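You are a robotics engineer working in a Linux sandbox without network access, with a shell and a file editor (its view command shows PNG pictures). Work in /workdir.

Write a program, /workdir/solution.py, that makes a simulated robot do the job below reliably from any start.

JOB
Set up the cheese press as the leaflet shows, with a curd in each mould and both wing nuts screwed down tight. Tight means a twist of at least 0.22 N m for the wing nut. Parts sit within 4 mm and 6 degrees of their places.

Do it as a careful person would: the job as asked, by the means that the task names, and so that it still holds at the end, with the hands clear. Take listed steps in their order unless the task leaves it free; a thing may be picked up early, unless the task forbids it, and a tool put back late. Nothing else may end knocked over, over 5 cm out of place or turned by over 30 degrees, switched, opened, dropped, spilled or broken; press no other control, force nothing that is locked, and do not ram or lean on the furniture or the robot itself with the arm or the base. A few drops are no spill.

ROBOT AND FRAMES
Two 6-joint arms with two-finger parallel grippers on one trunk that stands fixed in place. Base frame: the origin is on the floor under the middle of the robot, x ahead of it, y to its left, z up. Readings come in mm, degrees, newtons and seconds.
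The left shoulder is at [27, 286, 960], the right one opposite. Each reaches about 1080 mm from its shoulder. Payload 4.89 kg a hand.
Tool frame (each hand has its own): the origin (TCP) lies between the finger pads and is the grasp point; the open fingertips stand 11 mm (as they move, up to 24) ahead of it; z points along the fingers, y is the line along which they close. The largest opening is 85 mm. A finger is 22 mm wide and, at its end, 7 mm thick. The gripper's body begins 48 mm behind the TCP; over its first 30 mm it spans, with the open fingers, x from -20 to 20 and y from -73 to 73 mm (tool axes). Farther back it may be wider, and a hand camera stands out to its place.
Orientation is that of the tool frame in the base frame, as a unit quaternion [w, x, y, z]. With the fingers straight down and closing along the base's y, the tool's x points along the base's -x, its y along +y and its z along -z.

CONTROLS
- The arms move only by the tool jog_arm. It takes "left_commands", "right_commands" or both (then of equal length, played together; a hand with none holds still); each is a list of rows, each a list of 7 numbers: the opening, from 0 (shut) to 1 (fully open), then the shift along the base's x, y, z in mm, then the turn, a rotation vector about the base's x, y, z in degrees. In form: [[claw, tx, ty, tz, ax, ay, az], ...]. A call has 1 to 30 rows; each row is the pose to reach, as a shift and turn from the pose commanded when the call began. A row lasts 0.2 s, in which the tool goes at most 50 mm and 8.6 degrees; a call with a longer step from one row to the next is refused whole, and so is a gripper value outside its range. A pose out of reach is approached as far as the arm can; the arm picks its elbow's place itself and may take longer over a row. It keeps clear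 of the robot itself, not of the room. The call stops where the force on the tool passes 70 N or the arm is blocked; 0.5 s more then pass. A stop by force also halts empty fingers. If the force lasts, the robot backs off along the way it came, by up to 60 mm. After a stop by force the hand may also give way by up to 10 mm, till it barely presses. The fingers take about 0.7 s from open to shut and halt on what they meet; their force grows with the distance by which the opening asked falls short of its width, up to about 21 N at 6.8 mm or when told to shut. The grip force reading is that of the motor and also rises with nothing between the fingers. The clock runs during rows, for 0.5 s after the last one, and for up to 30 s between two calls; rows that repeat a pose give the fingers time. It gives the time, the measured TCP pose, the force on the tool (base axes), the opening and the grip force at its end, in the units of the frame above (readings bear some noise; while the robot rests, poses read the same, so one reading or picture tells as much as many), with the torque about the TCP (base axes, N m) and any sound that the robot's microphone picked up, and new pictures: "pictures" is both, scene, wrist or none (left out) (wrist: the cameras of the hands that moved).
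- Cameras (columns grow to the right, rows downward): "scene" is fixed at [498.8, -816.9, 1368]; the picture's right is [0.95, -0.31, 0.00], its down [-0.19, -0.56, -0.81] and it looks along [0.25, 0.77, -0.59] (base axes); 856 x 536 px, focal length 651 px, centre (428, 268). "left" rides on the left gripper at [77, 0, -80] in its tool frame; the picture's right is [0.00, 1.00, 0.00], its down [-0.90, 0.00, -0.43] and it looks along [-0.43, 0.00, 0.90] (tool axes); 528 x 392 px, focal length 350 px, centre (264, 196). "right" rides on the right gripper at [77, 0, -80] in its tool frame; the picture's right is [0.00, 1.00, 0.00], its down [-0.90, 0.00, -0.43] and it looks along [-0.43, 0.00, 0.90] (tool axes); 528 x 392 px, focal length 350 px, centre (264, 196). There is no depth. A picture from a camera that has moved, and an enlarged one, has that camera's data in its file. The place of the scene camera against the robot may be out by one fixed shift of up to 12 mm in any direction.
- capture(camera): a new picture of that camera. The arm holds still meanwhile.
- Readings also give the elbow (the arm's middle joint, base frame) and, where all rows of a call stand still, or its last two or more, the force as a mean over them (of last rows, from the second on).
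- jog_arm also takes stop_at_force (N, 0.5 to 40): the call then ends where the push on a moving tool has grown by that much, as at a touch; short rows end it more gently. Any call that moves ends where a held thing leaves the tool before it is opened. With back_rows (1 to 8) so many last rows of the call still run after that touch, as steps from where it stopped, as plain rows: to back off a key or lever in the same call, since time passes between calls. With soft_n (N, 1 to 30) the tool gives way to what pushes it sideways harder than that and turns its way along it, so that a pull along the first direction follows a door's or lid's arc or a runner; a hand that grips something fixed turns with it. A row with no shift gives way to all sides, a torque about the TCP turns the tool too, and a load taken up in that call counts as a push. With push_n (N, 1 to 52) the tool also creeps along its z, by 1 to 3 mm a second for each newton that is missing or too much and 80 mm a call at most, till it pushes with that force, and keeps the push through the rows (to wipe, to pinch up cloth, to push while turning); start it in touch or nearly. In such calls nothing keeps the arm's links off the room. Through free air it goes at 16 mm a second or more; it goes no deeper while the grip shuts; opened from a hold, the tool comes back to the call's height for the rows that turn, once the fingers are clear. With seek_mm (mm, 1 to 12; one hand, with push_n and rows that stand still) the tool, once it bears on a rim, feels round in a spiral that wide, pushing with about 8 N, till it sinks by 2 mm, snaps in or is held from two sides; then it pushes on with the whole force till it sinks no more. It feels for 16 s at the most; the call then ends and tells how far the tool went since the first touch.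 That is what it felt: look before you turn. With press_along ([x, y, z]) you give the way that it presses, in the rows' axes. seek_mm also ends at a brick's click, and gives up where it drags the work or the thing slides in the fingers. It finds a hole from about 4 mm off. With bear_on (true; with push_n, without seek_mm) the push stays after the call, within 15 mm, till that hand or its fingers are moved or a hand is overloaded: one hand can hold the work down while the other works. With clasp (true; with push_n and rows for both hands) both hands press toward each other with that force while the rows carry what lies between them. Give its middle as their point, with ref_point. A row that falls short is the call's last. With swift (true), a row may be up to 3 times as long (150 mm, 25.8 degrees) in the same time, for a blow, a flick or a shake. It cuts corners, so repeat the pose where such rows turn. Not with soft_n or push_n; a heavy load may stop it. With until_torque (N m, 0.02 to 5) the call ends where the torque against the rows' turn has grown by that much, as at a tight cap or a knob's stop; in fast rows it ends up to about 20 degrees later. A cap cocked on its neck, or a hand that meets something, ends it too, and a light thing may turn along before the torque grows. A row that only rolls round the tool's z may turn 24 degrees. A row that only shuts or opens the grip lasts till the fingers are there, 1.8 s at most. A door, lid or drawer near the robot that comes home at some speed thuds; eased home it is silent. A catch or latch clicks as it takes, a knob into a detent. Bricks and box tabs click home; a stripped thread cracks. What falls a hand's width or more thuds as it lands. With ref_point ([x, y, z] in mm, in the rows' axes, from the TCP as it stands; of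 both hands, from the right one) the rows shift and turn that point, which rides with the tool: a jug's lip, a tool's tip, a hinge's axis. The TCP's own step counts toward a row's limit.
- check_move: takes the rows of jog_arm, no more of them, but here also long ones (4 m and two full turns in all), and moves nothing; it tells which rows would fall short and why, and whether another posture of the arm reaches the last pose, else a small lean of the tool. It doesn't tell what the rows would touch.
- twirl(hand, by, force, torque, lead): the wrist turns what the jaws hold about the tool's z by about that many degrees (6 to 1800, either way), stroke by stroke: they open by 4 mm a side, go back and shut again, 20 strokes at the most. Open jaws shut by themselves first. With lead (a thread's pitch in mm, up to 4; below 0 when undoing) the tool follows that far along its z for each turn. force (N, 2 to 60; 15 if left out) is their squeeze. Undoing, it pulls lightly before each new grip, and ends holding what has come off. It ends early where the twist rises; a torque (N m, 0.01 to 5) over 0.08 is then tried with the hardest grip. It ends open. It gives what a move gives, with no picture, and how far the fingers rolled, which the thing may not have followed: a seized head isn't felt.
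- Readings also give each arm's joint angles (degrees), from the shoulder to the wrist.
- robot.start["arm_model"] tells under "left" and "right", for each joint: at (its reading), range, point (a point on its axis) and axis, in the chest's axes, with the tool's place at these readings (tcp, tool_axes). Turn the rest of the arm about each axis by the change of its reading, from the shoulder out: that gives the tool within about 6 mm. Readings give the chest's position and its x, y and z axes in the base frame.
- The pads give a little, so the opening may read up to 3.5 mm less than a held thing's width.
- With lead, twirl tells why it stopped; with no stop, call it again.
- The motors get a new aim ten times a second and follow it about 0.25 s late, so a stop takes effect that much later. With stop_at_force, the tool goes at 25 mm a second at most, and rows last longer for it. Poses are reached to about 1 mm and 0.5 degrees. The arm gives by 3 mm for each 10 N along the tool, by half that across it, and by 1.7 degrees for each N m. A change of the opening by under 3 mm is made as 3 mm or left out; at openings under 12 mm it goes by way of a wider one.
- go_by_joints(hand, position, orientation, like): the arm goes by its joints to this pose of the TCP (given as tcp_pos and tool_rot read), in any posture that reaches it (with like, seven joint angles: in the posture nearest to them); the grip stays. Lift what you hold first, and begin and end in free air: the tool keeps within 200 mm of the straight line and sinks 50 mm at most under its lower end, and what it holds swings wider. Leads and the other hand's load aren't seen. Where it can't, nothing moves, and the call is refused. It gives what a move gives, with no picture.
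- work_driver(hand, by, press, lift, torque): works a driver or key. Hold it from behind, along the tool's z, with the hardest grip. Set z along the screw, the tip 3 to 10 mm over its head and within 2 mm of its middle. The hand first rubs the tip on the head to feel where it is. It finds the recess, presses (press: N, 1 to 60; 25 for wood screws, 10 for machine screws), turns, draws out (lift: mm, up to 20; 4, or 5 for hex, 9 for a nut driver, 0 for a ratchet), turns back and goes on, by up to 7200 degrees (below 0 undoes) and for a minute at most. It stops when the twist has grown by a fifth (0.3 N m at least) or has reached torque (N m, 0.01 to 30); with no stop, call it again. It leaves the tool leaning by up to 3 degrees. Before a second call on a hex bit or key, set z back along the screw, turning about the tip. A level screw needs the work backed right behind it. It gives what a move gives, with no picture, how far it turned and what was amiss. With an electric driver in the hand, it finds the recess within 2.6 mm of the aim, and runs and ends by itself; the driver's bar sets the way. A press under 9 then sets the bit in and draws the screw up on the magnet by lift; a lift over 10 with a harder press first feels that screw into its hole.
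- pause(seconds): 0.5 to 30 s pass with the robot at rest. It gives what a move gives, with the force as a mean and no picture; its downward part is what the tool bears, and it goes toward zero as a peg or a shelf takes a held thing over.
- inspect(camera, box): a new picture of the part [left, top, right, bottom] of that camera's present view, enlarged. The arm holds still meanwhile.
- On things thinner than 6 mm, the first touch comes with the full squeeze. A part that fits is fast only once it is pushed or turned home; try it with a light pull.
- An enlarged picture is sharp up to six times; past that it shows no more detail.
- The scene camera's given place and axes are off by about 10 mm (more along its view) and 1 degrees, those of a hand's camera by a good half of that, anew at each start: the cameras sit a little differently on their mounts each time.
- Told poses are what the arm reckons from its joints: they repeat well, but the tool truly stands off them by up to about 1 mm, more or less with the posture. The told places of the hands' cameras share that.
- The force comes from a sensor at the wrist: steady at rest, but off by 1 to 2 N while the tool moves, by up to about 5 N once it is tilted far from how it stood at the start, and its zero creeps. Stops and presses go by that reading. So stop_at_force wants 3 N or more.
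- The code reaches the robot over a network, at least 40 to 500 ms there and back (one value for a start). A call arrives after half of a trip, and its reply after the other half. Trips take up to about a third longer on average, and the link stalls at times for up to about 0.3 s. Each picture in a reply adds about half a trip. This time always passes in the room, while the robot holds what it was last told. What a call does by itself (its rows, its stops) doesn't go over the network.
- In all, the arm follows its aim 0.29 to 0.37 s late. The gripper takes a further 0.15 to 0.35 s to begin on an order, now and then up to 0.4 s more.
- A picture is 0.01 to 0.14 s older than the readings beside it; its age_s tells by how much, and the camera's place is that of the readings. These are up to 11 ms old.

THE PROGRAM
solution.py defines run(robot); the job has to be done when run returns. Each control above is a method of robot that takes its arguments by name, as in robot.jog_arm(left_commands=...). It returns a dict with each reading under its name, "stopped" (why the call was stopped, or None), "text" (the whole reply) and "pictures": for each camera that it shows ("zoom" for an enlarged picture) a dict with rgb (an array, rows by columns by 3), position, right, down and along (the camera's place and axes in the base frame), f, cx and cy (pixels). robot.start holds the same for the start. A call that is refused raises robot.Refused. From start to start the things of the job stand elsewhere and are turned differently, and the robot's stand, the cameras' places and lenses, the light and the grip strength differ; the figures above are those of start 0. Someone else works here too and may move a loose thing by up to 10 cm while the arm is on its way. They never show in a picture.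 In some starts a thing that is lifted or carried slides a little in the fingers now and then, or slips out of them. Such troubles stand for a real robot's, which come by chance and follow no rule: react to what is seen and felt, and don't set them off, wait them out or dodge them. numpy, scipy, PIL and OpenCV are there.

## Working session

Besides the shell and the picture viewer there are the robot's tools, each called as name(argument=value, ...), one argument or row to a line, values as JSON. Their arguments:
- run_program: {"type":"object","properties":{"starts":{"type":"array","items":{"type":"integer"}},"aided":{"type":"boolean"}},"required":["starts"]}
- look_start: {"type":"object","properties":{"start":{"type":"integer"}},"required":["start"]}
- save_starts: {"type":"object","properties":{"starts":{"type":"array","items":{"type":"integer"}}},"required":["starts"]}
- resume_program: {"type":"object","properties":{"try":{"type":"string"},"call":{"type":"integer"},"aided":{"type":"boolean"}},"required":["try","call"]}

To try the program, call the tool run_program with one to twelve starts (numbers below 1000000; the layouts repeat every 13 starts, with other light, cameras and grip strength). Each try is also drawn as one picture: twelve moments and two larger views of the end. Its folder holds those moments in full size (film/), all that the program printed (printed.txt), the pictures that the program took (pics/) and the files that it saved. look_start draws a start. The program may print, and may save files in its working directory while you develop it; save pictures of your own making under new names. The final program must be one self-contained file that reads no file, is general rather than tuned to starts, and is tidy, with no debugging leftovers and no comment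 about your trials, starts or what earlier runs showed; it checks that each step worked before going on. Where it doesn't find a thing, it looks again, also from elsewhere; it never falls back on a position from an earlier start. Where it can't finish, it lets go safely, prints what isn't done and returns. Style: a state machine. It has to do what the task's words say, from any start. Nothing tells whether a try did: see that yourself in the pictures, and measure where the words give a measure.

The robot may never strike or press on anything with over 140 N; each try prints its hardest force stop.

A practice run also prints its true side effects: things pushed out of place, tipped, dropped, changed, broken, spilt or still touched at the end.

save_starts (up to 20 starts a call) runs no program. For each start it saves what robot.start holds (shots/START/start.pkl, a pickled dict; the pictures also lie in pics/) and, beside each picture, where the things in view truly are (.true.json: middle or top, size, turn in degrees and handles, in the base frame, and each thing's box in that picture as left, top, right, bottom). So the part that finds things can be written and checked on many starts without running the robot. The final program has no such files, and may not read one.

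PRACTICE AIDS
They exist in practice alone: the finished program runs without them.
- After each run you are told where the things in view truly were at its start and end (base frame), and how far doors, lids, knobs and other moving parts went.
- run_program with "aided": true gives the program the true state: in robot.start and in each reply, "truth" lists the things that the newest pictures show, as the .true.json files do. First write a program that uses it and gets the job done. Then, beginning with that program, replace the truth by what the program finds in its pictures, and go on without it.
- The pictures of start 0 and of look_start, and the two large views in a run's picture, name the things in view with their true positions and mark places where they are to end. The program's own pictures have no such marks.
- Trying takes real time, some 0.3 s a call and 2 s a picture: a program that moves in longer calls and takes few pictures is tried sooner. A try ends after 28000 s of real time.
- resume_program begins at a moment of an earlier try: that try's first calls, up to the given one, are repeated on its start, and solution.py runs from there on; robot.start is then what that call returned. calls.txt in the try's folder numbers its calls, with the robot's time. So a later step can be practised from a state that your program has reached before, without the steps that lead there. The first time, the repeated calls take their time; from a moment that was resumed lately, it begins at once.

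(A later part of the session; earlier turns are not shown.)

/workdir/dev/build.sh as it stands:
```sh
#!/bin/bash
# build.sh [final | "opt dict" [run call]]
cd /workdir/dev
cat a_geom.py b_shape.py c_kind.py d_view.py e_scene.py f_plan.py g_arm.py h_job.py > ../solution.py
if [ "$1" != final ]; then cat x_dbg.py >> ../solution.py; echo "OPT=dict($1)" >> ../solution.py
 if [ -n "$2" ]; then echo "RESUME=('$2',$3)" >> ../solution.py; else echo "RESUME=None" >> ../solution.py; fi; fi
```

```bash
cd /workdir/runs/025_start18; cut -c1-170 log.txt | grep -v -E 'post#|search (red|wooden|pan|mould|curd|foll|base|spring)' | head -150
```

```text
[316 0s] LOCATE wing nut [ 740.6 -223.5  749.1]
[320 755s]    fit#1 wing nut 0.82/0.84 moved [ 0.7 -0.1  0.3] 0.8 tilt 90.2 z 9.6 ERR [ 0.3 -0.6 -1.6] tilt 90
[320 755s] TAKE wing nut [ 741.3 -223.6  749.4]
[320 755s]    grasp right lean 1 cost 4.0 [ 748.1 -231.7  771.7] 24.0 38.0 3 release lean 2 [ 693.8 -251.6  772.3]
[320 755s]    grasp right lean 25 cost 3.3 [ 733.2 -233.3  765.7] 42.5 56.5 wing tips release lean 63 [ 703.6 -255.7  763.4]
[320 755s] TIP_OVER wing nut [ 741.3 -223.6  749.4]
[322 764s]    fit#2 wing nut 0.83/0.86 moved [-0.1 -0.1  1.1] 0.7 tilt 90.8 z 10.8 ERR [ 0.2 -0.6 -0.5] tilt 90
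[322 764s]    fit#3 wing nut 0.76/0.77 moved [-0.2 -0.1  0.5] 1.3 tilt 91.2 z 10.3 ERR [ 0.1 -0.6 -1.1] tilt 90
[324 769s]    feel left None [-0.4  0.1  1.2]
[325 772s]    feel left 3.0 [0.3 0.9 0.7]
[326 774s] LOOK_NEARBY wing nut [ 739.  -228.1  747.7]
[332 785s]    search wing nut 1 T 2s [('0.78', [740.0, -228.0, 749.0], 119)]
[332 785s] LOCATE wing nut [ 956.  -185.1  736.9]
[336 795s]    fit#4 wing nut 0.77/0.83 moved [ 0.  -0.4  1.2] 0.7 tilt 88.8 z -2.0 ERR [-0.  -1.4 -1.9] tilt 88
[336 795s] TAKE wing nut [ 956.  -185.4  738.1]
[336 795s] DRAG wing nut [ 956.  -185.4  738.1]
[339 803s]    feel left 4.8 [ 0.1 -0.8  1.5]
[341 808s] LOOK_NEARBY wing nut [ 977.6 -172.9  738.1]
[347 821s]    search wing nut 1 T 2s [('0.77', [977.0, -174.0, 738.0], 91)]
[347 821s] LOCATE wing nut [ 977.  -174.   737.6]
[351 831s]    fit#5 wing nut 0.75/0.81 moved [-0.2  0.2  0.4] 0.6 tilt 90.4 z -1.8 ERR [-0.3 -0.8 -1. ] tilt 90
[351 831s] TAKE wing nut [ 976.7 -173.8  738. ]
[351 831s]    grasp right lean 11 cost 4.5 [ 963.  -174.3  760. ] 24.0 38.0 3 release lean 8 [ 863.7 -118.4  772.2]
[353 835s]    fit#6 wing nut 0.84/0.87 moved [-0.2 -0.1  0.2] 0.4 tilt 90.1 z -1.7 ERR [-0.5 -0.8 -0.8] tilt 90
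[353 835s]    fit#7 wing nut 0.78/0.82 moved [-0. -0.  0.] 0.1 tilt 90.4 z -1.8 ERR [-0.3 -0.8 -1. ] tilt 90
[354 839s]    feel left None [ 0.  -0.7  0.3]
[355 841s]    fingers 0 23.8 N 32.7 Tz 0.01 [ 0.  -0.8  0.7]
[356 843s] CARRY wing nut [ 976.7 -173.8  738. ]
[357 843s]    held#8 wing nut 0.84 [-0.1  0.3 -0.5] [-0.4  0.2 -1.7] | 0.88 [ 2.3  0.2 -3.4] [-0.   1.  -1.4] ERR [ 0.5 -1.8 -0.5] tilt 90
[357 843s] SET_ASIDE wing nut [ 977.5 -172.8  762.5]
[359 849s]    held#9 wing nut 0.85 [-0.1  0.4 -0.6] [-0.2 -0.1 -2. ] | 0.89 [ 2.5  0.4 -3.7] [-0.5  0.6 -1.6] ERR [-0.3 -0.5 -0.2] tilt 89
[360 852s]    feel left 9.0 [ 0.5 -0.1  1.5]
[361 854s]    fingers 38 38.5 N 0.0 Tz 0.02 [0.6 0.3 0.4]
[362 856s] CHECK_SET_DOWN wing nut [ 857.3 -107.6  750.6]
[364 857s]    fit#10 wing nut 0.91/0.93 moved [-0.2 -0.8  0. ] 2.6 tilt 89.7 z 9.7 ERR [ 0.1 -1.5 -1.4] tilt 90
[364 857s] LOCATE wing nut [ 857.1 -108.5  749.6]
[368 864s]    fit#11 wing nut 0.85/0.87 moved [-0.2  0.1  0.1] 0.7 tilt 89.7 z 9.7 ERR [-0.1 -1.3 -1.3] tilt 90
[368 864s] TAKE wing nut [ 856.9 -108.3  749.7]
[368 864s]    grasp right lean 1 cost 4.1 [ 862.5 -117.5  771.9] 24.0 38.0 3 release lean 2 [ 862.  -115.6  772.3]
[368 864s]    grasp right lean 25 cost 3.3 [ 847.3 -116.5  765.7] 42.5 56.5 wing tips release lean 63 [ 688.5 -330.7  763.4]
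[368 864s] TIP_OVER wing nut [ 856.9 -108.3  749.7]
[370 870s]    fit#12 wing nut 0.76/0.81 moved [-0.1  0.3  0.7] 2.7 tilt 87.1 z 9.9 ERR [-0.2 -1.1 -0.6] tilt 90
[370 870s]    fit#13 wing nut 0.78/0.81 moved [-0.   0.   0.2] 0.8 tilt 89.1 z 9.9 ERR [-0.1 -1.3 -1.1] tilt 90
[372 875s]    feel left None [-0.4  0.1  1.2]
[373 877s]    feel left 2.7 [0.3 0.6 0.4]
[374 879s] LOOK_NEARBY wing nut [ 853.9 -112.3  747.7]
[381 896s]    search wing nut 1 T 4s [('0.79', [855.0, -113.0, 748.0], 120)]
[381 896s] LOCATE wing nut [ 855.5 -112.7  748.5]
[385 906s]    fit#14 wing nut 0.85/0.86 moved [ 0.  -0.   0.2] 1.1 tilt 121.4 z 15.0 ERR [ 0.5 -0.7 -1.3] tilt 120
[385 906s] TAKE wing nut [ 855.5 -112.7  748.7]
[385 906s]    grasp right lean 30 cost 2.9 [ 847.1 -117.9  765.7] 42.5 56.5 wing tips release lean 59 [ 691.7 -325.6  764.9]
[387 911s]    fit#15 wing nut 0.83/0.89 moved [-0.3 -0.4  0.7] 3.0 tilt 118.4 z 15.2 ERR [ 0.2 -1.  -0.6] tilt 120
[387 911s]    fit#16 wing nut 0.78/0.81 moved [-0.1 -0.   0.3] 0.4 tilt 121.1 z 15.3 ERR [ 0.4 -0.7 -1. ] tilt 120
[388 915s]    feel left None [ 0.1 -1.   0.6]
[389 917s]    feel left 4.9 [-0.1 -1.1  1.4]
[391 921s]    fingers 0 42.1 N 32.7 Tz 0.05 [ 0.  -1.3  0.4]
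[391 921s] STAND_UP wing nut [ 855.4 -112.7  749. ]
[393 929s]    fingers 56 56.5 N 0.0 Tz 0.10 [1.1 0.2 1.4]
[394 931s] CHECK_SET_DOWN wing nut [ 676.8 -317.1  756.8]
[396 934s]    fit#17 wing nut 0.73/0.81 moved [ 1.  -3.1 -0. ] 4.7 tilt 0.0 z -0.0 ERR [-0.6 -1.1 -2.2] tilt 0
[396 934s] LOCATE wing nut [ 684.4 -324.1  751.8]
[398 936s]    fit#18 wing nut 0.73/0.81 moved [ 0.3  0.1 -0. ] 0.2 tilt 0.0 z -0.0 ERR [-0.4 -1.  -2.2] tilt 0
[398 936s] TAKE wing nut [ 684.6 -324.   751.8]
[398 936s]    grasp right lean 0 cost 0.0 [ 684.6 -324.   770.2] 42.0 56.0 0 release lean 0 [714.7  81.3 952.6]
[400 938s]    fit#19 wing nut 0.72/0.77 moved [ 0.3 -0.3  0. ] 0.1 tilt 0.0 z 0.0 ERR [-0.1 -1.3 -2.2] tilt 0
[400 938s]    fit#20 wing nut 0.71/0.76 moved [ 0.  -0.2  0.1] 0.5 tilt 0.0 z 0.1 ERR [-0.3 -1.2 -2.2] tilt 0
[401 943s]    feel left None [0.5 0.4 0.7]
[402 945s]    fingers 0 41.8 N 32.8 Tz 0.00 [0.4 0.4 0.7]
[403 947s] CARRY wing nut [ 684.7 -324.2  751.8]
[404 947s]    held#21 wing nut 0.85 [-0.   0.2 -1. ] [ 1.  -0.7  0.9] | 0.86 [ 0.5  0.2 -1.8] [ 1.  -0.9  0.9] ERR [ 0.3 -0.4 -1.3] tilt 0
[406 956s] FIT_IN wing nut [ 684.3 -324.4  777.7]
[407 956s]    fit#22 base 0.77/0.79 moved [0.2 0.2 0. ] 0.1 tilt 0.0 z 0.4 ERR [ 1.  -0.4 -1.7] tilt 0
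[408 956s]    held#23 wing nut 0.84 [-0.   0.1 -1. ] [-1.  -1.  -0.4] | 0.87 [ 0.6  0.  -2. ] [-0.8 -1.3 -0.3] ERR [ 0.5 -1.5 -1. ] tilt 1
[410 962s]    feel left 3.3 [0.1 0.3 0.9]
[411 964s]    fingers 56 56.5 N 0.0 Tz 0.03 [0.3 0.3 0.8]
[412 965s] CHECK_FITTED wing nut [714.7  80.8 934.1]
[413 965s]    fit#25 wing nut 0.70/0.82 moved [0.3 0.5 0. ] 0.4 tilt 0.1 z 182.4 ERR [ 0.1 -0.7 -0.9] tilt 0
[413 965s] LOCATE wing nut [ 740.4 -227.9  748.7]
[417 974s]    fit#26 wing nut 0.86/0.87 moved [ 0.1 -0.1 -0.1] 1.3 tilt 120.3 z 14.7 ERR [-0.5 -1.  -1.4] tilt 120
[417 974s] TAKE wing nut [ 740.5 -228.   748.6]
[417 974s]    grasp right lean 40 cost 3.9 [ 730.8 -236.2  765. ] 42.5 56.5 wing tips release lean 64 [ 704.4 -256.8  762.2]
[419 980s]    fit#27 wing nut 0.83/0.90 moved [-0.  -0.5  0.6] 1.9 tilt 118.4 z 15.0 ERR [-0.5 -1.4 -0.7] tilt 120
[419 980s]    fit#28 wing nut 0.77/0.81 moved [ 0.1 -0.1  0.3] 0.6 tilt 120.4 z 15.0 ERR [-0.4 -1.1 -1.1] tilt 120
[420 984s]    feel left None [-0.1 -1.7  1.4]
[421 986s]    feel left 4.9 [ 0.4 -2.   2. ]
[423 990s]    fingers 0 42.1 N 33.1 Tz 0.13 [ 0.2 -1.9  0.5]
[423 990s] STAND_UP wing nut [ 740.6 -228.1  748.9]
[425 998s]    fingers 56 56.5 N 0.2 Tz 0.07 [0.7 0.  1. ]
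[426 1000s] CHECK_SET_DOWN wing nut [ 692.7 -243.5  755.9]
[428 1004s]    fit#29 wing nut 0.66/0.80 moved [ 0.1  0.4 -0. ] 1.4 tilt 0.0 z -0.0 ERR [ 0.1 -0.8 -2.2] tilt 0
[428 1004s] LOCATE wing nut [ 695.1 -245.8  751.8]
[430 1006s]    fit#30 wing nut 0.64/0.78 moved [-0. -0. -0.] 0.0 tilt 0.0 z -0.0 ERR [ 0.1 -0.8 -2.2] tilt 0
[430 1006s] TAKE wing nut [ 695.1 -245.8  751.8]
[430 1006s]    grasp right lean 0 cost 0.0 [ 695.1 -245.8  770.2] 42.0 56.0 0 release lean 0 [707.1 -98.3 952.7]
[432 1009s]    fit#31 wing nut 0.71/0.77 moved [ 0.2 -0.6  0. ] 0.0 tilt 0.0 z 0.0 ERR [ 0.3 -1.4 -2.2] tilt 0
[432 1009s]    fit#32 wing nut 0.66/0.73 moved [-0.  -0.3  0.1] 0.8 tilt 0.0 z 0.1 ERR [ 0.1 -1.1 -2.1] tilt 0
[433 1013s]    feel left None [0.2 0.3 0.9]
[434 1015s]    fingers 0 41.8 N 32.7 Tz 0.00 [0.2 0.9 0.6]
[435 1018s] CARRY wing nut [ 695.1 -246.1  751.9]
[436 1018s]    held#33 wing nut 0.86 [-0.1  0.2 -1.4] [ 1.1 -1.3  1.1] | 0.86 [-0.2  0.2 -1.3] [ 1.1 -1.3  1.1] ERR [-0.4 -1.2 -1.1] tilt 0
[437 1020s]    stop: stopped in row 5 (right hand): the held thing left the tool; the commanded pose is now the [0.2, 0.3, -0.3] w 0.4 
[437 1020s] ** Trouble: the right hand did not arrive (stopped in row 5 (right hand): the held thing left the tool; the commanded pose is now the measured one)
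[437 1020s] RECOVER wing nut [ 694.6 -246.2  777.9]
[438 1022s]    fingers 56 56.5 N 0.1 Tz -0.02 [ 0.2  0.1 -0.5]
[439 1024s] REVIEW wing nut [ 697.2 -214.7  829.5]
[471 1082s]    fit#34 base 0.77/0.77 moved [-0.4  0.7 -0.3] 0.0 tilt 0.0 z 0.1 ERR [-0.4  0.2 -2. ] tilt 0
[471 1082s]    search wing nut 1  1s [('0.65', [706.0, -226.0, 752.0], 0)]
[471 1082s] LOCATE wing nut [ 706.3 -226.   751.9]
[473 1093s]    fit#35 wing nut 0.72/0.78 moved [ 0.  -0.3  0. ] 0.3 tilt 0.0 z 0.1 ERR [-0.7 -1.2 -2.1] tilt 0
[473 1093s] TAKE wing nut [ 706.3 -226.2  751.9]
[473 1093s]    grasp right lean 0 cost 0.0 [ 706.3 -226.2  770.4] 42.0 56.0 0 release lean 0 [706.7 -97.6 952.4]
[475 1096s]    fit#36 wing nut 0.73/0.79 moved [-0.1  0.3 -0. ] 0.2 tilt 0.0 z 0.1 ERR [-0.8 -0.9 -2.1] tilt 0
[475 1096s]    fit#37 wing nut 0.72/0.77 moved [0.  0.2 0.1] 0.1 tilt 0.0 z 0.3 ERR [-0.7 -1.1 -2. ] tilt 0
[476 1100s]    feel left None [0.5 0.2 0.6]
[477 1102s]    fingers 0 41.8 N 32.6 Tz -0.01 [0.3 0.2 0.6]
[478 1104s] CARRY wing nut [ 706.3 -226.1  752. ]
[479 1104s]    held#38 wing nut 0.84 [-0.   0.2 -0.8] [ 1.5 -0.7  0.8] | 0.84 [-0.   0.2 -0.8] [ 1.5 -0.7  0.8] ERR [-0.3 -0.8 -1.3] tilt 0
[480 1111s] FIT_IN wing nut [ 706.7 -225.8  777.7]
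[481 1111s]    fit#39 base 0.56/0.74 moved [ 0.1 -0.3  0. ] 0.1 tilt 0.0 z 0.1 ERR [-0.3 -0.1 -2. ] tilt 0
[482 1111s]    held#40 wing nut 0.85 [-0.   0.1 -0.9] [-0.1 -0.4 -0.2] | 0.76 [-1.3  0.2  1. ] [ 0.1  0.5 -0.1] ERR [ 0.2 -1.8 -1.7] tilt 2
[484 1118s]    feel left 2.9 [ 0.3 -0.2  0.8]
[485 1119s]    fingers 56 56.5 N 0.1 Tz 0.00 [0.6 0.  0.5]
[486 1121s] CHECK_FITTED wing nut [706.7 -98.4 933.9]
[487 1121s]    fit#42 wing nut 0.57/0.82 moved [0.4 0.  0. ] 0.2 tilt 0.1 z 182.2 ERR [ 0.1 -0.3 -1.1] tilt 0
[487 1121s] FINISH  
[488 1125s] ** Not done: a wing nut is not tight; a wing nut is not tight.
```

```bash
cd /workdir/dev; ./build.sh "bad=16"
```

```text
(no output)
```

run_program(
  starts=[26,27,28,29,30,31,32,33,34,35,36,37],
  aided=true,
)

```text
start 26: the program ran to its end; ended at 1104 s after 516 calls; force stops 0; side effects: none; picture: runs/026_start26/film.png
truly, at the start (base frame, mm): cheese press base middle [823.0, -83.0, 839.0], turned -164.0 degrees; whey pan middle [896.0, 125.0, 750.0], turned -88.0 degrees; cheese mould middle [696.0, 168.0, 771.0], turned 144.0 degrees; fresh curd middle [703.0, 61.0, 766.0], turned 173.0 degrees; press follower middle [780.0, 248.0, 761.0], turned 16.0 degrees; press spring middle [702.0, -288.0, 757.0], turned 72.0 degrees; cheese mould middle [806.0, 131.0, 771.0], turned 131.0 degrees; fresh curd middle [710.0, 252.0, 766.0], turned 100.0 degrees; press follower middle [906.0, 273.0, 761.0], turned 161.0 degrees; press spring middle [950.0, -280.0, 757.0], turned 129.0 degrees; wooden press bar middle [826.0, -352.0, 758.0], turned -88.0 degrees; red top bar middle [906.0, -349.0, 757.0], turned -88.0 degrees; wing nut middle [690.0, -407.0, 751.0], turned 97.0 degrees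; wing nut middle [753.0, -380.0, 751.0], turned -142.0 degrees
truly, at the end (base frame, mm): cheese press base middle [758.0, -110.0, 839.0], turned 62.0 degrees; whey pan middle [758.0, -111.0, 778.0], turned -118.0 degrees; cheese mould middle [772.0, -83.0, 803.0], turned 131.0 degrees; press follower middle [742.0, -139.0, 841.0], turned -94.0 degrees; press spring middle [800.0, -30.0, 889.0], turned 12.0 degrees; cheese mould middle [743.0, -139.0, 803.0], turned 29.0 degrees; press follower middle [771.0, -83.0, 841.0], turned -122.0 degrees; press spring middle [982.0, -192.0, 740.0], turned -178.0 degrees; wooden press bar middle [758.0, -111.0, 867.0], turned 62.0 degrees; red top bar middle [906.0, -349.0, 757.0], turned -88.0 degrees; wing nut middle [689.0, -403.0, 751.0], turned 97.0 degrees; wing nut middle [756.0, -378.0, 751.0], turned -142.0 degrees
placed 9 tight 0 troubles 3 reviews 3 losses 1 drags 10 failed 0 handlings 23 real 1838

start 27: the program ran to its end; ended at 1348 s after 648 calls; force stops 0; side effects: none; picture: runs/026_start27/film.png
truly, at the start (base frame, mm): cheese press base middle [867.0, -133.0, 839.0], turned -16.0 degrees; whey pan middle [1022.0, 151.0, 750.0], turned -59.0 degrees; cheese mould middle [886.0, 104.0, 771.0], turned -88.0 degrees; fresh curd middle [821.0, 5.0, 766.0], turned 28.0 degrees; press follower middle [756.0, 178.0, 761.0], turned 179.0 degrees; press spring middle [868.0, -441.0, 757.0], turned 79.0 degrees; cheese mould middle [793.0, 279.0, 766.0], turned 109.0 degrees; fresh curd middle [870.0, 225.0, 766.0], turned -71.0 degrees; press follower middle [962.0, 279.0, 755.0], turned 89.0 degrees; press spring middle [774.0, -291.0, 757.0], turned -128.0 degrees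; wooden press bar middle [915.0, -365.0, 758.0], turned -90.0 degrees; red top bar middle [995.0, -365.0, 757.0], turned -90.0 degrees; wing nut middle [782.0, -416.0, 751.0], turned -118.0 degrees; wing nut middle [815.0, -329.0, 751.0], turned -85.0 degrees
truly, at the end (base frame, mm): cheese press base middle [788.0, -89.0, 839.0], turned 89.0 degrees; whey pan middle [788.0, -90.0, 778.0], turned -91.0 degrees; cheese mould middle [788.0, -122.0, 803.0], turned -133.0 degrees; press follower middle [788.0, -122.0, 841.0], turned -92.0 degrees; press spring middle [786.0, -179.0, 889.0], turned -16.0 degrees; cheese mould middle [789.0, -58.0, 803.0], turned 151.0 degrees; press follower middle [789.0, -58.0, 841.0], turned 58.0 degrees; press spring middle [789.0, -1.0, 888.0], turned 170.0 degrees; wooden press bar middle [788.0, -90.0, 867.0], turned 89.0 degrees; red top bar middle [788.0, -89.0, 910.0], turned 89.0 degrees; wing nut middle [786.0, -179.0, 928.0], turned -152.0 degrees; wing nut middle [790.0, 1.0, 927.0], turned -45.0 degrees
placed 13 tight 2 troubles 2 reviews 2 losses 0 drags 0 failed 0 handlings 21 real 2846

start 28: the program ran to its end; ended at 1114 s after 553 calls; force stops 0; side effects: none; picture: runs/026_start28/film.png
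truly, at the start (base frame, mm): cheese press base middle [777.0, 43.0, 839.0], turned -148.0 degrees; whey pan middle [951.0, 321.0, 749.0], turned 166.0 degrees; cheese mould middle [809.0, 221.0, 771.0], turned -89.0 degrees; fresh curd middle [690.0, 204.0, 766.0], turned 165.0 degrees; press follower middle [716.0, 374.0, 761.0], turned 101.0 degrees; press spring middle [672.0, -115.0, 757.0], turned -102.0 degrees; cheese mould middle [731.0, 297.0, 771.0], turned -68.0 degrees; fresh curd middle [652.0, 353.0, 766.0], turned -81.0 degrees; press follower middle [851.0, 429.0, 756.0], turned 52.0 degrees; press spring middle [710.0, -205.0, 757.0], turned -68.0 degrees; wooden press bar middle [820.0, -209.0, 758.0], turned -89.0 degrees; red top bar middle [900.0, -208.0, 757.0], turned -89.0 degrees; wing nut middle [756.0, -213.0, 751.0], turned -99.0 degrees; wing nut middle [676.0, -280.0, 751.0], turned -166.0 degrees; blue work board middle [797.0, 45.0, 740.0], turned -89.0 degrees
truly, at the end (base frame, mm): cheese press base middle [758.0, 37.0, 839.0], turned 123.0 degrees; whey pan middle [757.0, 37.0, 778.0], turned -57.0 degrees; cheese mould middle [774.0, 10.0, 803.0], turned -116.0 degrees; press follower middle [773.0, 10.0, 841.0], turned -180.0 degrees; press spring middle [806.0, -37.0, 889.0], turned -85.0 degrees; cheese mould middle [739.0, 64.0, 803.0], turned 10.0 degrees; press follower middle [739.0, 63.0, 841.0], turned -91.0 degrees; press spring middle [708.0, 112.0, 888.0], turned -65.0 degrees; wooden press bar middle [757.0, 37.0, 867.0], turned 123.0 degrees; red top bar middle [757.0, 37.0, 910.0], turned 123.0 degrees; wing nut middle [807.0, -39.0, 928.0], turned 43.0 degrees; wing nut middle [709.0, 112.0, 927.0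], turned 153.0 degrees
placed 13 tight 2 troubles 0 reviews 0 losses 0 drags 0 failed 0 handlings 20 real 2521

start 29: the program ran to its end; ended at 1458 s after 674 calls; force stops 0; side effects: none; picture: runs/026_start29/film.png
truly, at the start (base frame, mm): cheese press base middle [836.0, 60.0, 839.0], turned -173.0 degrees; whey pan middle [950.0, 260.0, 750.0], turned -90.0 degrees; cheese mould middle [738.0, 397.0, 771.0], turned 116.0 degrees; fresh curd middle [770.0, 205.0, 766.0], turned -90.0 degrees; press follower middle [810.0, 425.0, 756.0], turned -90.0 degrees; press spring middle [757.0, -273.0, 757.0], turned 21.0 degrees; cheese mould middle [635.0, 304.0, 755.0], turned -89.0 degrees; fresh curd middle [845.0, 219.0, 766.0], turned -10.0 degrees; press follower middle [1007.0, 408.0, 757.0], turned -163.0 degrees; press spring middle [993.0, -145.0, 757.0], turned 90.0 degrees; wooden press bar middle [865.0, -215.0, 758.0], turned -90.0 degrees; red top bar middle [945.0, -215.0, 757.0], turned -90.0 degrees; wing nut middle [718.0, -109.0, 751.0], turned -159.0 degrees; wing nut middle [726.0, -174.0, 751.0], turned -125.0 degrees; blue work board middle [845.0, 40.0, 740.0], turned -90.0 degrees
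truly, at the end (base frame, mm): cheese press base middle [811.0, 11.0, 839.0], turned 120.0 degrees; whey pan middle [811.0, 12.0, 778.0], turned 121.0 degrees; cheese mould middle [828.0, -15.0, 803.0], turned 148.0 degrees; press follower middle [828.0, -14.0, 841.0], turned -178.0 degrees; press spring middle [766.0, 87.0, 888.0], turned -12.0 degrees; cheese mould middle [794.0, 39.0, 803.0], turned 27.0 degrees; press follower middle [794.0, 38.0, 841.0], turned 103.0 degrees; press spring middle [855.0, -67.0, 889.0], turned 150.0 degrees; wooden press bar middle [812.0, 11.0, 867.0], turned -60.0 degrees; red top bar middle [811.0, 10.0, 910.0], turned 121.0 degrees; wing nut middle [765.0, 89.0, 927.0], turned -78.0 degrees; wing nut middle [856.0, -67.0, 928.0], turned -20.0 degrees
placed 13 tight 2 troubles 1 reviews 1 losses 1 drags 0 failed 0 handlings 23 real 3124

start 30: the program ran to its end; ended at 1244 s after 574 calls; force stops 0; side effects: none; picture: runs/026_start30/film.png
truly, at the start (base frame, mm): cheese press base middle [847.0, 2.0, 839.0], turned 180.0 degrees; whey pan middle [990.0, 345.0, 750.0], turned -37.0 degrees; cheese mould middle [703.0, 119.0, 771.0], turned 18.0 degrees; fresh curd middle [770.0, 155.0, 766.0], turned -90.0 degrees; press follower middle [682.0, 215.0, 756.0], turned -66.0 degrees; press spring middle [806.0, -247.0, 757.0], turned 154.0 degrees; cheese mould middle [730.0, 336.0, 771.0], turned 38.0 degrees; fresh curd middle [852.0, 261.0, 766.0], turned -5.0 degrees; press follower middle [879.0, 352.0, 761.0], turned 149.0 degrees; press spring middle [1021.0, -193.0, 740.0], turned 90.0 degrees; wooden press bar middle [865.0, -265.0, 758.0], turned -90.0 degrees; red top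 bar middle [945.0, -265.0, 757.0], turned -90.0 degrees; wing nut middle [777.0, -191.0, 751.0], turned 57.0 degrees; wing nut middle [727.0, -276.0, 751.0], turned -67.0 degrees; blue work board middle [845.0, -10.0, 740.0], turned -90.0 degrees
truly, at the end (base frame, mm): cheese press base middle [762.0, -42.0, 839.0], turned 93.0 degrees; whey pan middle [762.0, -41.0, 778.0], turned 93.0 degrees; cheese mould middle [764.0, -74.0, 803.0], turned -145.0 degrees; press follower middle [760.0, -10.0, 841.0], turned -103.0 degrees; press spring middle [757.0, 46.0, 888.0], turned -133.0 degrees; cheese mould middle [761.0, -11.0, 803.0], turned 146.0 degrees; press follower middle [765.0, -75.0, 841.0], turned -102.0 degrees; press spring middle [766.0, -131.0, 889.0], turned -133.0 degrees; wooden press bar middle [762.0, -42.0, 867.0], turned 93.0 degrees; red top bar middle [761.0, -42.0, 910.0], turned -87.0 degrees; wing nut middle [757.0, 48.0, 927.0], turned 30.0 degrees; wing nut middle [766.0, -132.0, 928.0], turned -109.0 degrees
placed 13 tight 2 troubles 0 reviews 0 losses 0 drags 0 failed 0 handlings 20 real 2719

start 31: the program ran to its end; ended at 1089 s after 548 calls; force stops 0; side effects: none; picture: runs/026_start31/film.png
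truly, at the start (base frame, mm): cheese press base middle [731.0, -3.0, 839.0], turned -8.0 degrees; whey pan middle [927.0, 149.0, 750.0], turned -63.0 degrees; cheese mould middle [585.0, 177.0, 755.0], turned -89.0 degrees; fresh curd middle [720.0, 155.0, 766.0], turned -90.0 degrees; press follower middle [792.0, 169.0, 761.0], turned 159.0 degrees; press spring middle [735.0, -160.0, 757.0], turned -54.0 degrees; cheese mould middle [686.0, 305.0, 771.0], turned -177.0 degrees; fresh curd middle [720.0, 235.0, 766.0], turned -90.0 degrees; press follower middle [829.0, 404.0, 749.0], turned -143.0 degrees; press spring middle [672.0, -200.0, 757.0], turned -76.0 degrees; wooden press bar middle [815.0, -265.0, 758.0], turned -90.0 degrees; red top bar middle [895.0, -265.0, 757.0], turned -90.0 degrees; wing nut middle [955.0, -184.0, 740.0], turned -176.0 degrees; wing nut middle [743.0, -226.0, 751.0], turned -49.0 degrees
truly, at the end (base frame, mm): cheese press base middle [719.0, -12.0, 839.0], turned 88.0 degrees; whey pan middle [719.0, -13.0, 778.0], turned 88.0 degrees; cheese mould middle [720.0, 19.0, 803.0], turned 2.0 degrees; press follower middle [719.0, -44.0, 841.0], turned -143.0 degrees; press spring middle [720.0, 76.0, 888.0], turned -13.0 degrees; cheese mould middle [719.0, -44.0, 803.0], turned 31.0 degrees; press follower middle [720.0, 20.0, 841.0], turned -160.0 degrees; wooden press bar middle [718.0, -12.0, 867.0], turned -92.0 degrees; red top bar middle [717.0, -12.0, 909.0], turned -92.0 degrees; wing nut middle [722.0, 78.0, 927.0], turned -118.0 degrees; wing nut middle [716.0, -102.0, 928.0], turned -159.0 degrees
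placed 13 tight 2 troubles 0 reviews 0 losses 0 drags 1 failed 0 handlings 19 real 2582

start 32: the program ran to its end; ended at 1140 s after 528 calls; force stops 0; side effects: none; picture: runs/026_start32/film.png
truly, at the start (base frame, mm): cheese press base middle [807.0, -90.0, 839.0], turned 2.0 degrees; whey pan middle [1001.0, 90.0, 748.0], turned 89.0 degrees; cheese mould middle [856.0, 148.0, 771.0], turned 178.0 degrees; fresh curd middle [828.0, 77.0, 766.0], turned 92.0 degrees; press follower middle [828.0, 221.0, 761.0], turned -62.0 degrees; press spring middle [734.0, -375.0, 757.0], turned 45.0 degrees; cheese mould middle [637.0, 243.0, 755.0], turned 87.0 degrees; fresh curd middle [648.0, 80.0, 751.0], turned 91.0 degrees; press follower middle [912.0, 309.0, 761.0], turned -169.0 degrees; press spring middle [807.0, -276.0, 757.0], turned 82.0 degrees; wooden press bar middle [865.0, -315.0, 758.0], turned -90.0 degrees; red top bar middle [945.0, -315.0, 757.0], turned -90.0 degrees; wing nut middle [994.0, -288.0, 751.0], turned 32.0 degrees; wing nut middle [790.0, -400.0, 751.0], turned 23.0 degrees
truly, at the end (base frame, mm): cheese press base middle [748.0, -101.0, 839.0], turned -88.0 degrees; whey pan middle [748.0, -101.0, 778.0], turned 92.0 degrees; cheese mould middle [750.0, -133.0, 803.0], turned 14.0 degrees; press follower middle [750.0, -133.0, 841.0], turned -150.0 degrees; cheese mould middle [748.0, -70.0, 803.0], turned 13.0 degrees; fresh curd middle [748.0, -71.0, 798.0], turned 103.0 degrees; press follower middle [748.0, -70.0, 841.0], turned 27.0 degrees; press spring middle [745.0, -13.0, 889.0], turned 145.0 degrees; wooden press bar middle [748.0, -101.0, 867.0], turned -89.0 degrees; red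 top bar middle [748.0, -101.0, 910.0], turned -89.0 degrees; wing nut middle [1008.0, -285.0, 742.0], turned -58.0 degrees; wing nut middle [792.0, -404.0, 750.0], turned 22.0 degrees
placed 11 tight 0 troubles 0 reviews 0 losses 1 drags 16 failed 1 handlings 32 real 1839

start 33: the program ran to its end; ended at 1904 s after 774 calls; force stops 0; side effects: none; picture: runs/026_start33/film.png
truly, at the start (base frame, mm): cheese press base middle [850.0, -13.0, 839.0], turned -90.0 degrees; whey pan middle [868.0, 401.0, 738.0], turned -173.0 degrees; cheese mould middle [841.0, 159.0, 771.0], turned -102.0 degrees; fresh curd middle [776.0, 153.0, 766.0], turned -90.0 degrees; press follower middle [732.0, 82.0, 761.0], turned -70.0 degrees; press spring middle [997.0, -162.0, 757.0], turned -19.0 degrees; cheese mould middle [852.0, 288.0, 771.0], turned 154.0 degrees; fresh curd middle [654.0, 188.0, 751.0], turned 90.0 degrees; press follower middle [934.0, 236.0, 761.0], turned -114.0 degrees; press spring middle [780.0, -169.0, 757.0], turned 123.0 degrees; wooden press bar middle [869.0, -268.0, 758.0], turned -90.0 degrees; red top bar middle [949.0, -268.0, 757.0], turned -90.0 degrees; wing nut middle [726.0, -197.0, 751.0], turned 117.0 degrees; wing nut middle [721.0, -304.0, 751.0], turned -108.0 degrees
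truly, at the end (base frame, mm): cheese press base middle [824.0, -33.0, 839.0], turned -61.0 degrees; whey pan middle [823.0, -32.0, 778.0], turned -61.0 degrees; cheese mould middle [839.0, -60.0, 803.0], turned 108.0 degrees; press follower middle [839.0, -60.0, 841.0], turned -55.0 degrees; press spring middle [779.0, 45.0, 889.0], turned -5.0 degrees; cheese mould middle [807.0, -4.0, 803.0], turned 123.0 degrees; press follower middle [807.0, -4.0, 841.0], turned 20.0 degrees; press spring middle [867.0, -111.0, 889.0], turned -13.0 degrees; wooden press bar middle [824.0, -34.0, 867.0], turned 120.0 degrees; red top bar middle [824.0, -34.0, 910.0], turned 120.0 degrees; wing nut middle [868.0, -111.0, 928.0], turned -55.0 degrees; wing nut middle [779.0, 45.0, 928.0], turned -116.0 degrees
placed 13 tight 2 troubles 3 reviews 3 losses 2 drags 0 failed 0 handlings 27 real 3393

start 34: the program ran to its end; ended at 1435 s after 840 calls; force stops 0; side effects: none; picture: runs/026_start34/film.png
truly, at the start (base frame, mm): cheese press base middle [821.0, -1.0, 839.0], turned 3.0 degrees; whey pan middle [900.0, 202.0, 750.0], turned -90.0 degrees; cheese mould middle [651.0, 40.0, 771.0], turned -136.0 degrees; fresh curd middle [785.0, 131.0, 766.0], turned 92.0 degrees; press follower middle [733.0, 341.0, 761.0], turned -124.0 degrees; press spring middle [967.0, -324.0, 740.0], turned -89.0 degrees; cheese mould middle [671.0, 129.0, 771.0], turned 53.0 degrees; fresh curd middle [655.0, 215.0, 766.0], turned -43.0 degrees; press follower middle [912.0, 318.0, 761.0], turned 151.0 degrees; press spring middle [762.0, -293.0, 757.0], turned -55.0 degrees; wooden press bar middle [812.0, -272.0, 758.0], turned -90.0 degrees; red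 top bar middle [892.0, -272.0, 757.0], turned -90.0 degrees; wing nut middle [684.0, -348.0, 751.0], turned -31.0 degrees; wing nut middle [670.0, -272.0, 751.0], turned -82.0 degrees
truly, at the end (base frame, mm): cheese press base middle [744.0, -77.0, 839.0], turned -120.0 degrees; whey pan middle [739.0, -74.0, 781.0], turned -120.0 degrees; cheese mould middle [725.0, -103.0, 806.0], turned -84.0 degrees; fresh curd middle [785.0, 131.0, 766.0], turned 92.0 degrees; press follower middle [733.0, 341.0, 761.0], turned -124.0 degrees; press spring middle [967.0, -324.0, 740.0], turned -89.0 degrees; cheese mould middle [671.0, 129.0, 771.0], turned 53.0 degrees; fresh curd middle [655.0, 215.0, 766.0], turned -43.0 degrees; press follower middle [912.0, 318.0, 761.0], turned 151.0 degrees; press spring middle [762.0, -293.0, 757.0], turned -55.0 degrees; wooden press bar middle [812.0, -272.0, 758.0], turned -90.0 degrees; red top bar middle [892.0, -272.0, 757.0], turned -90.0 degrees; wing nut middle [682.0, -346.0, 751.0], turned -31.0 degrees; wing nut middle [670.0, -268.0, 751.0], turned -82.0 degrees
placed 1 tight 0 troubles 9 reviews 8 losses 0 drags 0 failed 0 handlings 11 real 2447

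start 35: the simulator could not run this start; take another

start 36: the program ran to its end; ended at 1828 s after 857 calls; force stops 0; side effects: none; picture: runs/026_start36/film.png
truly, at the start (base frame, mm): cheese press base middle [827.0, 36.0, 839.0], turned 19.0 degrees; whey pan middle [908.0, 425.0, 748.0], turned 92.0 degrees; cheese mould middle [737.0, 380.0, 771.0], turned -94.0 degrees; fresh curd middle [799.0, 203.0, 766.0], turned 124.0 degrees; press follower middle [705.0, 308.0, 761.0], turned 86.0 degrees; press spring middle [818.0, -268.0, 757.0], turned 151.0 degrees; cheese mould middle [717.0, 209.0, 771.0], turned -109.0 degrees; fresh curd middle [801.0, 276.0, 766.0], turned -145.0 degrees; press follower middle [986.0, 423.0, 756.0], turned 98.0 degrees; press spring middle [908.0, -290.0, 757.0], turned 180.0 degrees; wooden press bar middle [865.0, -215.0, 758.0], turned -90.0 degrees; red top bar middle [945.0, -215.0, 757.0], turned -90.0 degrees; wing nut middle [726.0, -209.0, 751.0], turned 121.0 degrees; wing nut middle [740.0, -296.0, 751.0], turned 56.0 degrees; blue work board middle [845.0, 40.0, 740.0], turned -90.0 degrees
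truly, at the end (base frame, mm): cheese press base middle [744.0, -16.0, 839.0], turned -88.0 degrees; whey pan middle [744.0, -16.0, 778.0], turned 92.0 degrees; cheese mould middle [744.0, 16.0, 803.0], turned -63.0 degrees; press follower middle [746.0, -48.0, 841.0], turned -106.0 degrees; press spring middle [741.0, 72.0, 892.0], turned 89.0 degrees; cheese mould middle [746.0, -48.0, 803.0], turned -2.0 degrees; press follower middle [744.0, 16.0, 841.0], turned 129.0 degrees; press spring middle [748.0, -105.0, 888.0], turned 107.0 degrees; wooden press bar middle [744.0, -16.0, 868.0], turned -87.0 degrees; red top bar middle [735.0, -18.0, 911.0], turned -82.0 degrees; wing nut middle [740.0, 74.0, 932.0], turned -90.0 degrees; wing nut middle [747.0, -106.0, 927.0], turned -101.0 degrees
placed 13 tight 0 troubles 8 reviews 8 losses 1 drags 0 failed 0 handlings 20 real 3090

start 37: the program ran to its end; ended at 1211 s after 521 calls; force stops 0; side effects: none; picture: runs/026_start37/film.png
truly, at the start (base frame, mm): cheese press base middle [792.0, -68.0, 839.0], turned -90.0 degrees; whey pan middle [915.0, 84.0, 750.0], turned 75.0 degrees; cheese mould middle [648.0, 150.0, 771.0], turned -173.0 degrees; fresh curd middle [692.0, 37.0, 766.0], turned 94.0 degrees; press follower middle [688.0, 263.0, 761.0], turned -163.0 degrees; press spring middle [768.0, -259.0, 757.0], turned -37.0 degrees; cheese mould middle [766.0, 248.0, 771.0], turned 130.0 degrees; fresh curd middle [677.0, -37.0, 766.0], turned -142.0 degrees; press follower middle [858.0, 344.0, 749.0], turned 89.0 degrees; press spring middle [714.0, -399.0, 757.0], turned -90.0 degrees; wooden press bar middle [813.0, -323.0, 758.0], turned -90.0 degrees;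 red top bar middle [893.0, -322.0, 757.0], turned -90.0 degrees; wing nut middle [958.0, -293.0, 739.0], turned 162.0 degrees; wing nut middle [711.0, -347.0, 751.0], turned -64.0 degrees
truly, at the end (base frame, mm): cheese press base middle [790.0, -67.0, 839.0], turned -90.0 degrees; whey pan middle [753.0, 130.0, 750.0], turned 180.0 degrees; cheese mould middle [648.0, 150.0, 771.0], turned -173.0 degrees; fresh curd middle [692.0, 37.0, 766.0], turned 94.0 degrees; press follower middle [688.0, 263.0, 761.0], turned -163.0 degrees; press spring middle [768.0, -259.0, 757.0], turned -37.0 degrees; cheese mould middle [766.0, 248.0, 771.0], turned 130.0 degrees; fresh curd middle [677.0, -37.0, 766.0], turned -142.0 degrees; press follower middle [858.0, 344.0, 749.0], turned 89.0 degrees; press spring middle [714.0, -399.0, 757.0], turned -90.0 degrees; wooden press bar middle [813.0, -323.0, 758.0], turned -90.0 degrees; red top bar middle [893.0, -322.0, 757.0], turned -90.0 degrees; wing nut middle [958.0, -293.0, 739.0], turned 162.0 degrees; wing nut middle [713.0, -350.0, 751.0], turned -64.0 degrees
placed 0 tight 0 troubles 8 reviews 8 losses 1 drags 0 failed 1 handlings 9 real 2040
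```

```bash
cd /workdir/runs/026_start37; cut -c1-190 log.txt | grep -v -E 'search' | head -70
```

```text
[0 0s] SURVEY  
[34 56s] LOCATE pan [914.3  80.2 751.5]
[36 88s]    fit#1 pan 0.71/0.73 moved [ 0.5  2.2 -0.2] 0.3 tilt 0.0 z 0.9 ERR [-0.2 -1.5  1.3] tilt 0
[36 88s] TAKE pan [914.8  82.5 751.2]
[36 88s]    grasp left lean 10 cost 1.1 [911.2  83.5 773.8] 9.6 23.6 0 release lean 10 [788.3 -67.8 800.9]
[38 92s]    fit#2 pan 0.66/0.68 moved [ 1.1 -0.2 -0.2] 0.0 tilt 0.0 z 0.6 ERR [ 0.9 -1.7  1. ] tilt 0
[38 92s]    fit#3 pan 0.63/0.64 moved [ 0.1  0.  -0.3] 0.0 tilt 0.0 z 0.6 ERR [-0.1 -1.5  0.9] tilt 0
[39 97s]    feel left None [ 0.2 -0.4  0.3]
[40 98s]    fingers 0 10.0 N 25.7 Tz -0.01 [ 0.  -0.1  0.4]
[41 100s] CARRY pan [914.9  82.5 750.9]
[42 100s]    held#4 pan 0.37 [ 0.2 -0.   0.6] [ 0.1  0.4 -0.1] SLID 0.95 [ 0.8 -0.  -5.8] [ 0.1  0.3 -0. ] ERR [-1.7 -1.2  6.3] tilt 0
[44 110s] FIT_IN pan [913.3  82.8 781.3]
[45 110s]    fit#5 base 0.30/0.38 moved [-0.5 -1.2  0. ] 1.0 tilt 0.0 z -0.0 ERR [-0.5 -0.9  0.3] tilt 0
[46 110s]    held#6 pan 0.94 [ 0.  0. -0.] [0.  0.1 0.1] | 0.94 [ 0.  0. -0.] [0.  0.1 0.1] ERR [-2.4 -0.9  6.8] tilt 1
[46 110s] ** Trouble: the press is not where it was
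[46 110s] RECOVER pan [791.6 -67.9 791.8]
[47 112s] SET_ASIDE pan [791.6 -67.9 791.8]
[50 122s]    held#7 pan 0.96 [ 0.1 -0.  -0. ] [-0.2 -0.1 -0.1] | 0.96 [ 0.1 -0.  -0.1] [-0.2  0.  -0.1] ERR [ 0.3 -1.6  6.5] tilt 8
[51 124s]    feel left 13.7 [-0.5 -0.3  1.2]
[52 126s]    fingers 24 23.6 N 0.1 Tz 0.01 [ 0.1 -0.3  0.2]
[53 128s] CHECK_SET_DOWN pan [753.5 128.9 760.3]
[55 131s]    fit#8 pan 0.72/0.74 moved [-2.7  1.1  0.1] 0.1 tilt 0.0 z 0.1 ERR [-1.3 -1.   0.4] tilt 0
[55 131s] REVIEW pan [751.7 129.  750.4]
[80 174s]    fit#9 base 0.68/0.69 moved [0.1 0.  0. ] 0.0 tilt 0.0 z 0.0 ERR [0.2 0.3 0.3] tilt 0
[80 174s]    fit#10 base 0.68/0.69 moved [ 0.1  0.  -0. ] 0.0 tilt 0.1 z 0.0 ERR [0.1 0.3 0.3] tilt 0
[80 174s] LOCATE pan [752.3 128.  753.1]
[83 206s]    fit#11 pan 0.65/0.67 moved [0.3 0.2 0.1] 0.2 tilt 0.0 z 2.9 ERR [-0.4 -1.8  3.2] tilt 0
[83 206s] TAKE pan [752.6 128.2 753.2]
[83 206s]    grasp left lean 0 cost 0.0 [752.6 128.2 774.6] 9.6 23.6 0 release lean 0 [792.2 -67.7 799.8]
[85 209s]    fit#12 pan 0.74/0.76 moved [-0.1 -0.9 -0.1] 0.1 tilt 0.0 z 2.8 ERR [-0.5 -2.6  3.1] tilt 0
[85 209s]    fit#13 pan 0.62/0.63 moved [-0.  -0.9 -0.1] 0.2 tilt 0.0 z 2.8 ERR [-0.5 -2.6  3.1] tilt 0
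[86 214s]    feel left None [ 0.8 -0.3  0.8]
[87 215s]    fingers 0 10.0 N 26.2 Tz 0.02 [ 0.1 -0.7  0.4]
[88 217s] CARRY pan [752.5 127.4 753.1]
[89 217s]    held#14 pan 0.63 [ 0.1 -0.   0. ] [ 0.   2.  -0.1] SLID 0.86 [ 6.5  0.  -3.2] [ 0.   0.6 -0.1] ERR [-3.8  3.7  6.1] tilt 0
[91 228s] FIT_IN pan [748.2 132.7 782.1]
[92 228s]    fit#15 base 0.48/0.58 moved [-0.5  0.4  0. ] 0.1 tilt 0.1 z 0.0 ERR [-0.4  0.7  0.3] tilt 0
[93 228s]    held#16 pan 0.82 [-0.   0.1  0. ] [0.2 0.  0.1] | 0.74 [ 1.8 -0.4 -3.4] [ 3.2 -0.2  0.5] ERR [ 4.9 -0.6  6.5] tilt 0
[95 231s]    feel left 13.5 [ 1.  -0.3  0.8]
[95 231s] ** The pan stuck 10.5 mm over its seat.
[98 234s]    fit#17 base 0.47/0.57 moved [ 0.  1. -0.] 0.0 tilt 0.1 z 0.0 ERR [-0.4  1.7  0.3] tilt 0
[99 234s]    held#18 pan 0.83 [-0.1  0.1 -0. ] [ 0.1 -0.4  0.1] | 0.83 [-0.2  0.1  0. ] [ 0.1 -0.5  0.1] ERR [ 4.8 -0.5  6. ] tilt 1
[101 237s]    feel left 13.7 [ 0.8 -0.6  1.3]
[101 237s] ** The pan stuck 10.7 mm over its seat.
[104 239s]    fit#19 base 0.27/0.43 moved [-0.2 -0.8 -0. ] 0.0 tilt 0.1 z 0.0 ERR [-0.6  0.9  0.3] tilt 0
[105 239s]    held#20 pan 0.82 [-0.1  0.1  0. ] [ 0.2 -0.4  0.1] | 0.82 [-0.2  0.1  0. ] [ 0.2 -0.6  0.1] ERR [ 4.7 -1.   5.9] tilt 0
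[105 239s] ** Trouble: the press is not where it was
[105 239s] RECOVER pan [790.7 -66.  790.9]
[106 242s] SET_ASIDE pan [790.7 -66.  790.9]
[109 252s]    held#21 pan 0.83 [-0.   0.1 -0.1] [ 0.1 -0.3  0. ] | 0.84 [ 0.4  0.1 -0.1] [ 0.1 -0.4  0. ] ERR [-0.8  5.4  6.1] tilt 1
[110 254s]    feel left 14.0 [-0.2 -0.4  1.1]
[111 256s]    fingers 24 23.6 N 0.0 Tz 0.01 [ 0.  -0.1  0.4]
[112 258s] CHECK_SET_DOWN pan [753.7 129.2 756.6]
[114 260s]    fit#22 pan 0.73/0.75 moved [-0.7 -7.2  0.2] 0.0 tilt 0.0 z 0.2 ERR [-1.  -1.9  0.6] tilt 0
[114 260s] REVIEW pan [753.  122.1 750.6]
[139 302s]    fit#23 base 0.68/0.69 moved [ 0.2 -1.4  0.2] 0.1 tilt 0.1 z 0.3 ERR [-0.2  0.3  0.5] tilt 0
[139 302s]    fit#24 base 0.69/0.69 moved [ 0.2  0.1 -0.4] 0.0 tilt 0.0 z 0.7 ERR [-0.3  0.2  1. ] tilt 0
[139 302s] LOCATE pan [752.6 123.4 753.5]
[142 335s]    fit#25 pan 0.75/0.77 moved [0.9 0.1 0.2] 0.1 tilt 0.0 z 3.3 ERR [-0.4 -0.6  3.7] tilt 0
[142 335s] TAKE pan [753.6 123.4 753.7]
[142 335s]    grasp left lean 0 cost 0.0 [753.6 123.4 775.1] 9.6 23.6 0 release lean 0 [791.7 -67.8 800.5]
[144 341s]    fit#26 pan 0.56/0.58 moved [0.3 0.7 0.5] 0.1 tilt 0.0 z 3.8 ERR [-0.1  0.1  4.2] tilt 0
[144 341s]    fit#27 pan 0.76/0.77 moved [-0.3  0.3  1.2] 0.0 tilt 0.0 z 4.5 ERR [-0.7 -0.2  4.9] tilt 0
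[145 345s]    feel left 4.9 [-0.2 -0.1  1. ]
[145 345s] ** The fingers did not get the pan.
[146 346s]    fingers 24 23.6 N 0.2 Tz -0.01 [-0.2  0.3  0.8]
[147 348s] LOCATE pan [753.3 123.8 754.9]
[149 350s]    fit#28 pan 0.33/0.48 moved [-12.3  -8.6   0.1] 0.8 tilt 0.0 z 4.6 ERR [-63.   -2.8   4.9] tilt 0
[149 350s] ** The pan is not where it was.
[149 350s] LOOK_NEARBY pan [753.3 123.8 754.9]
```

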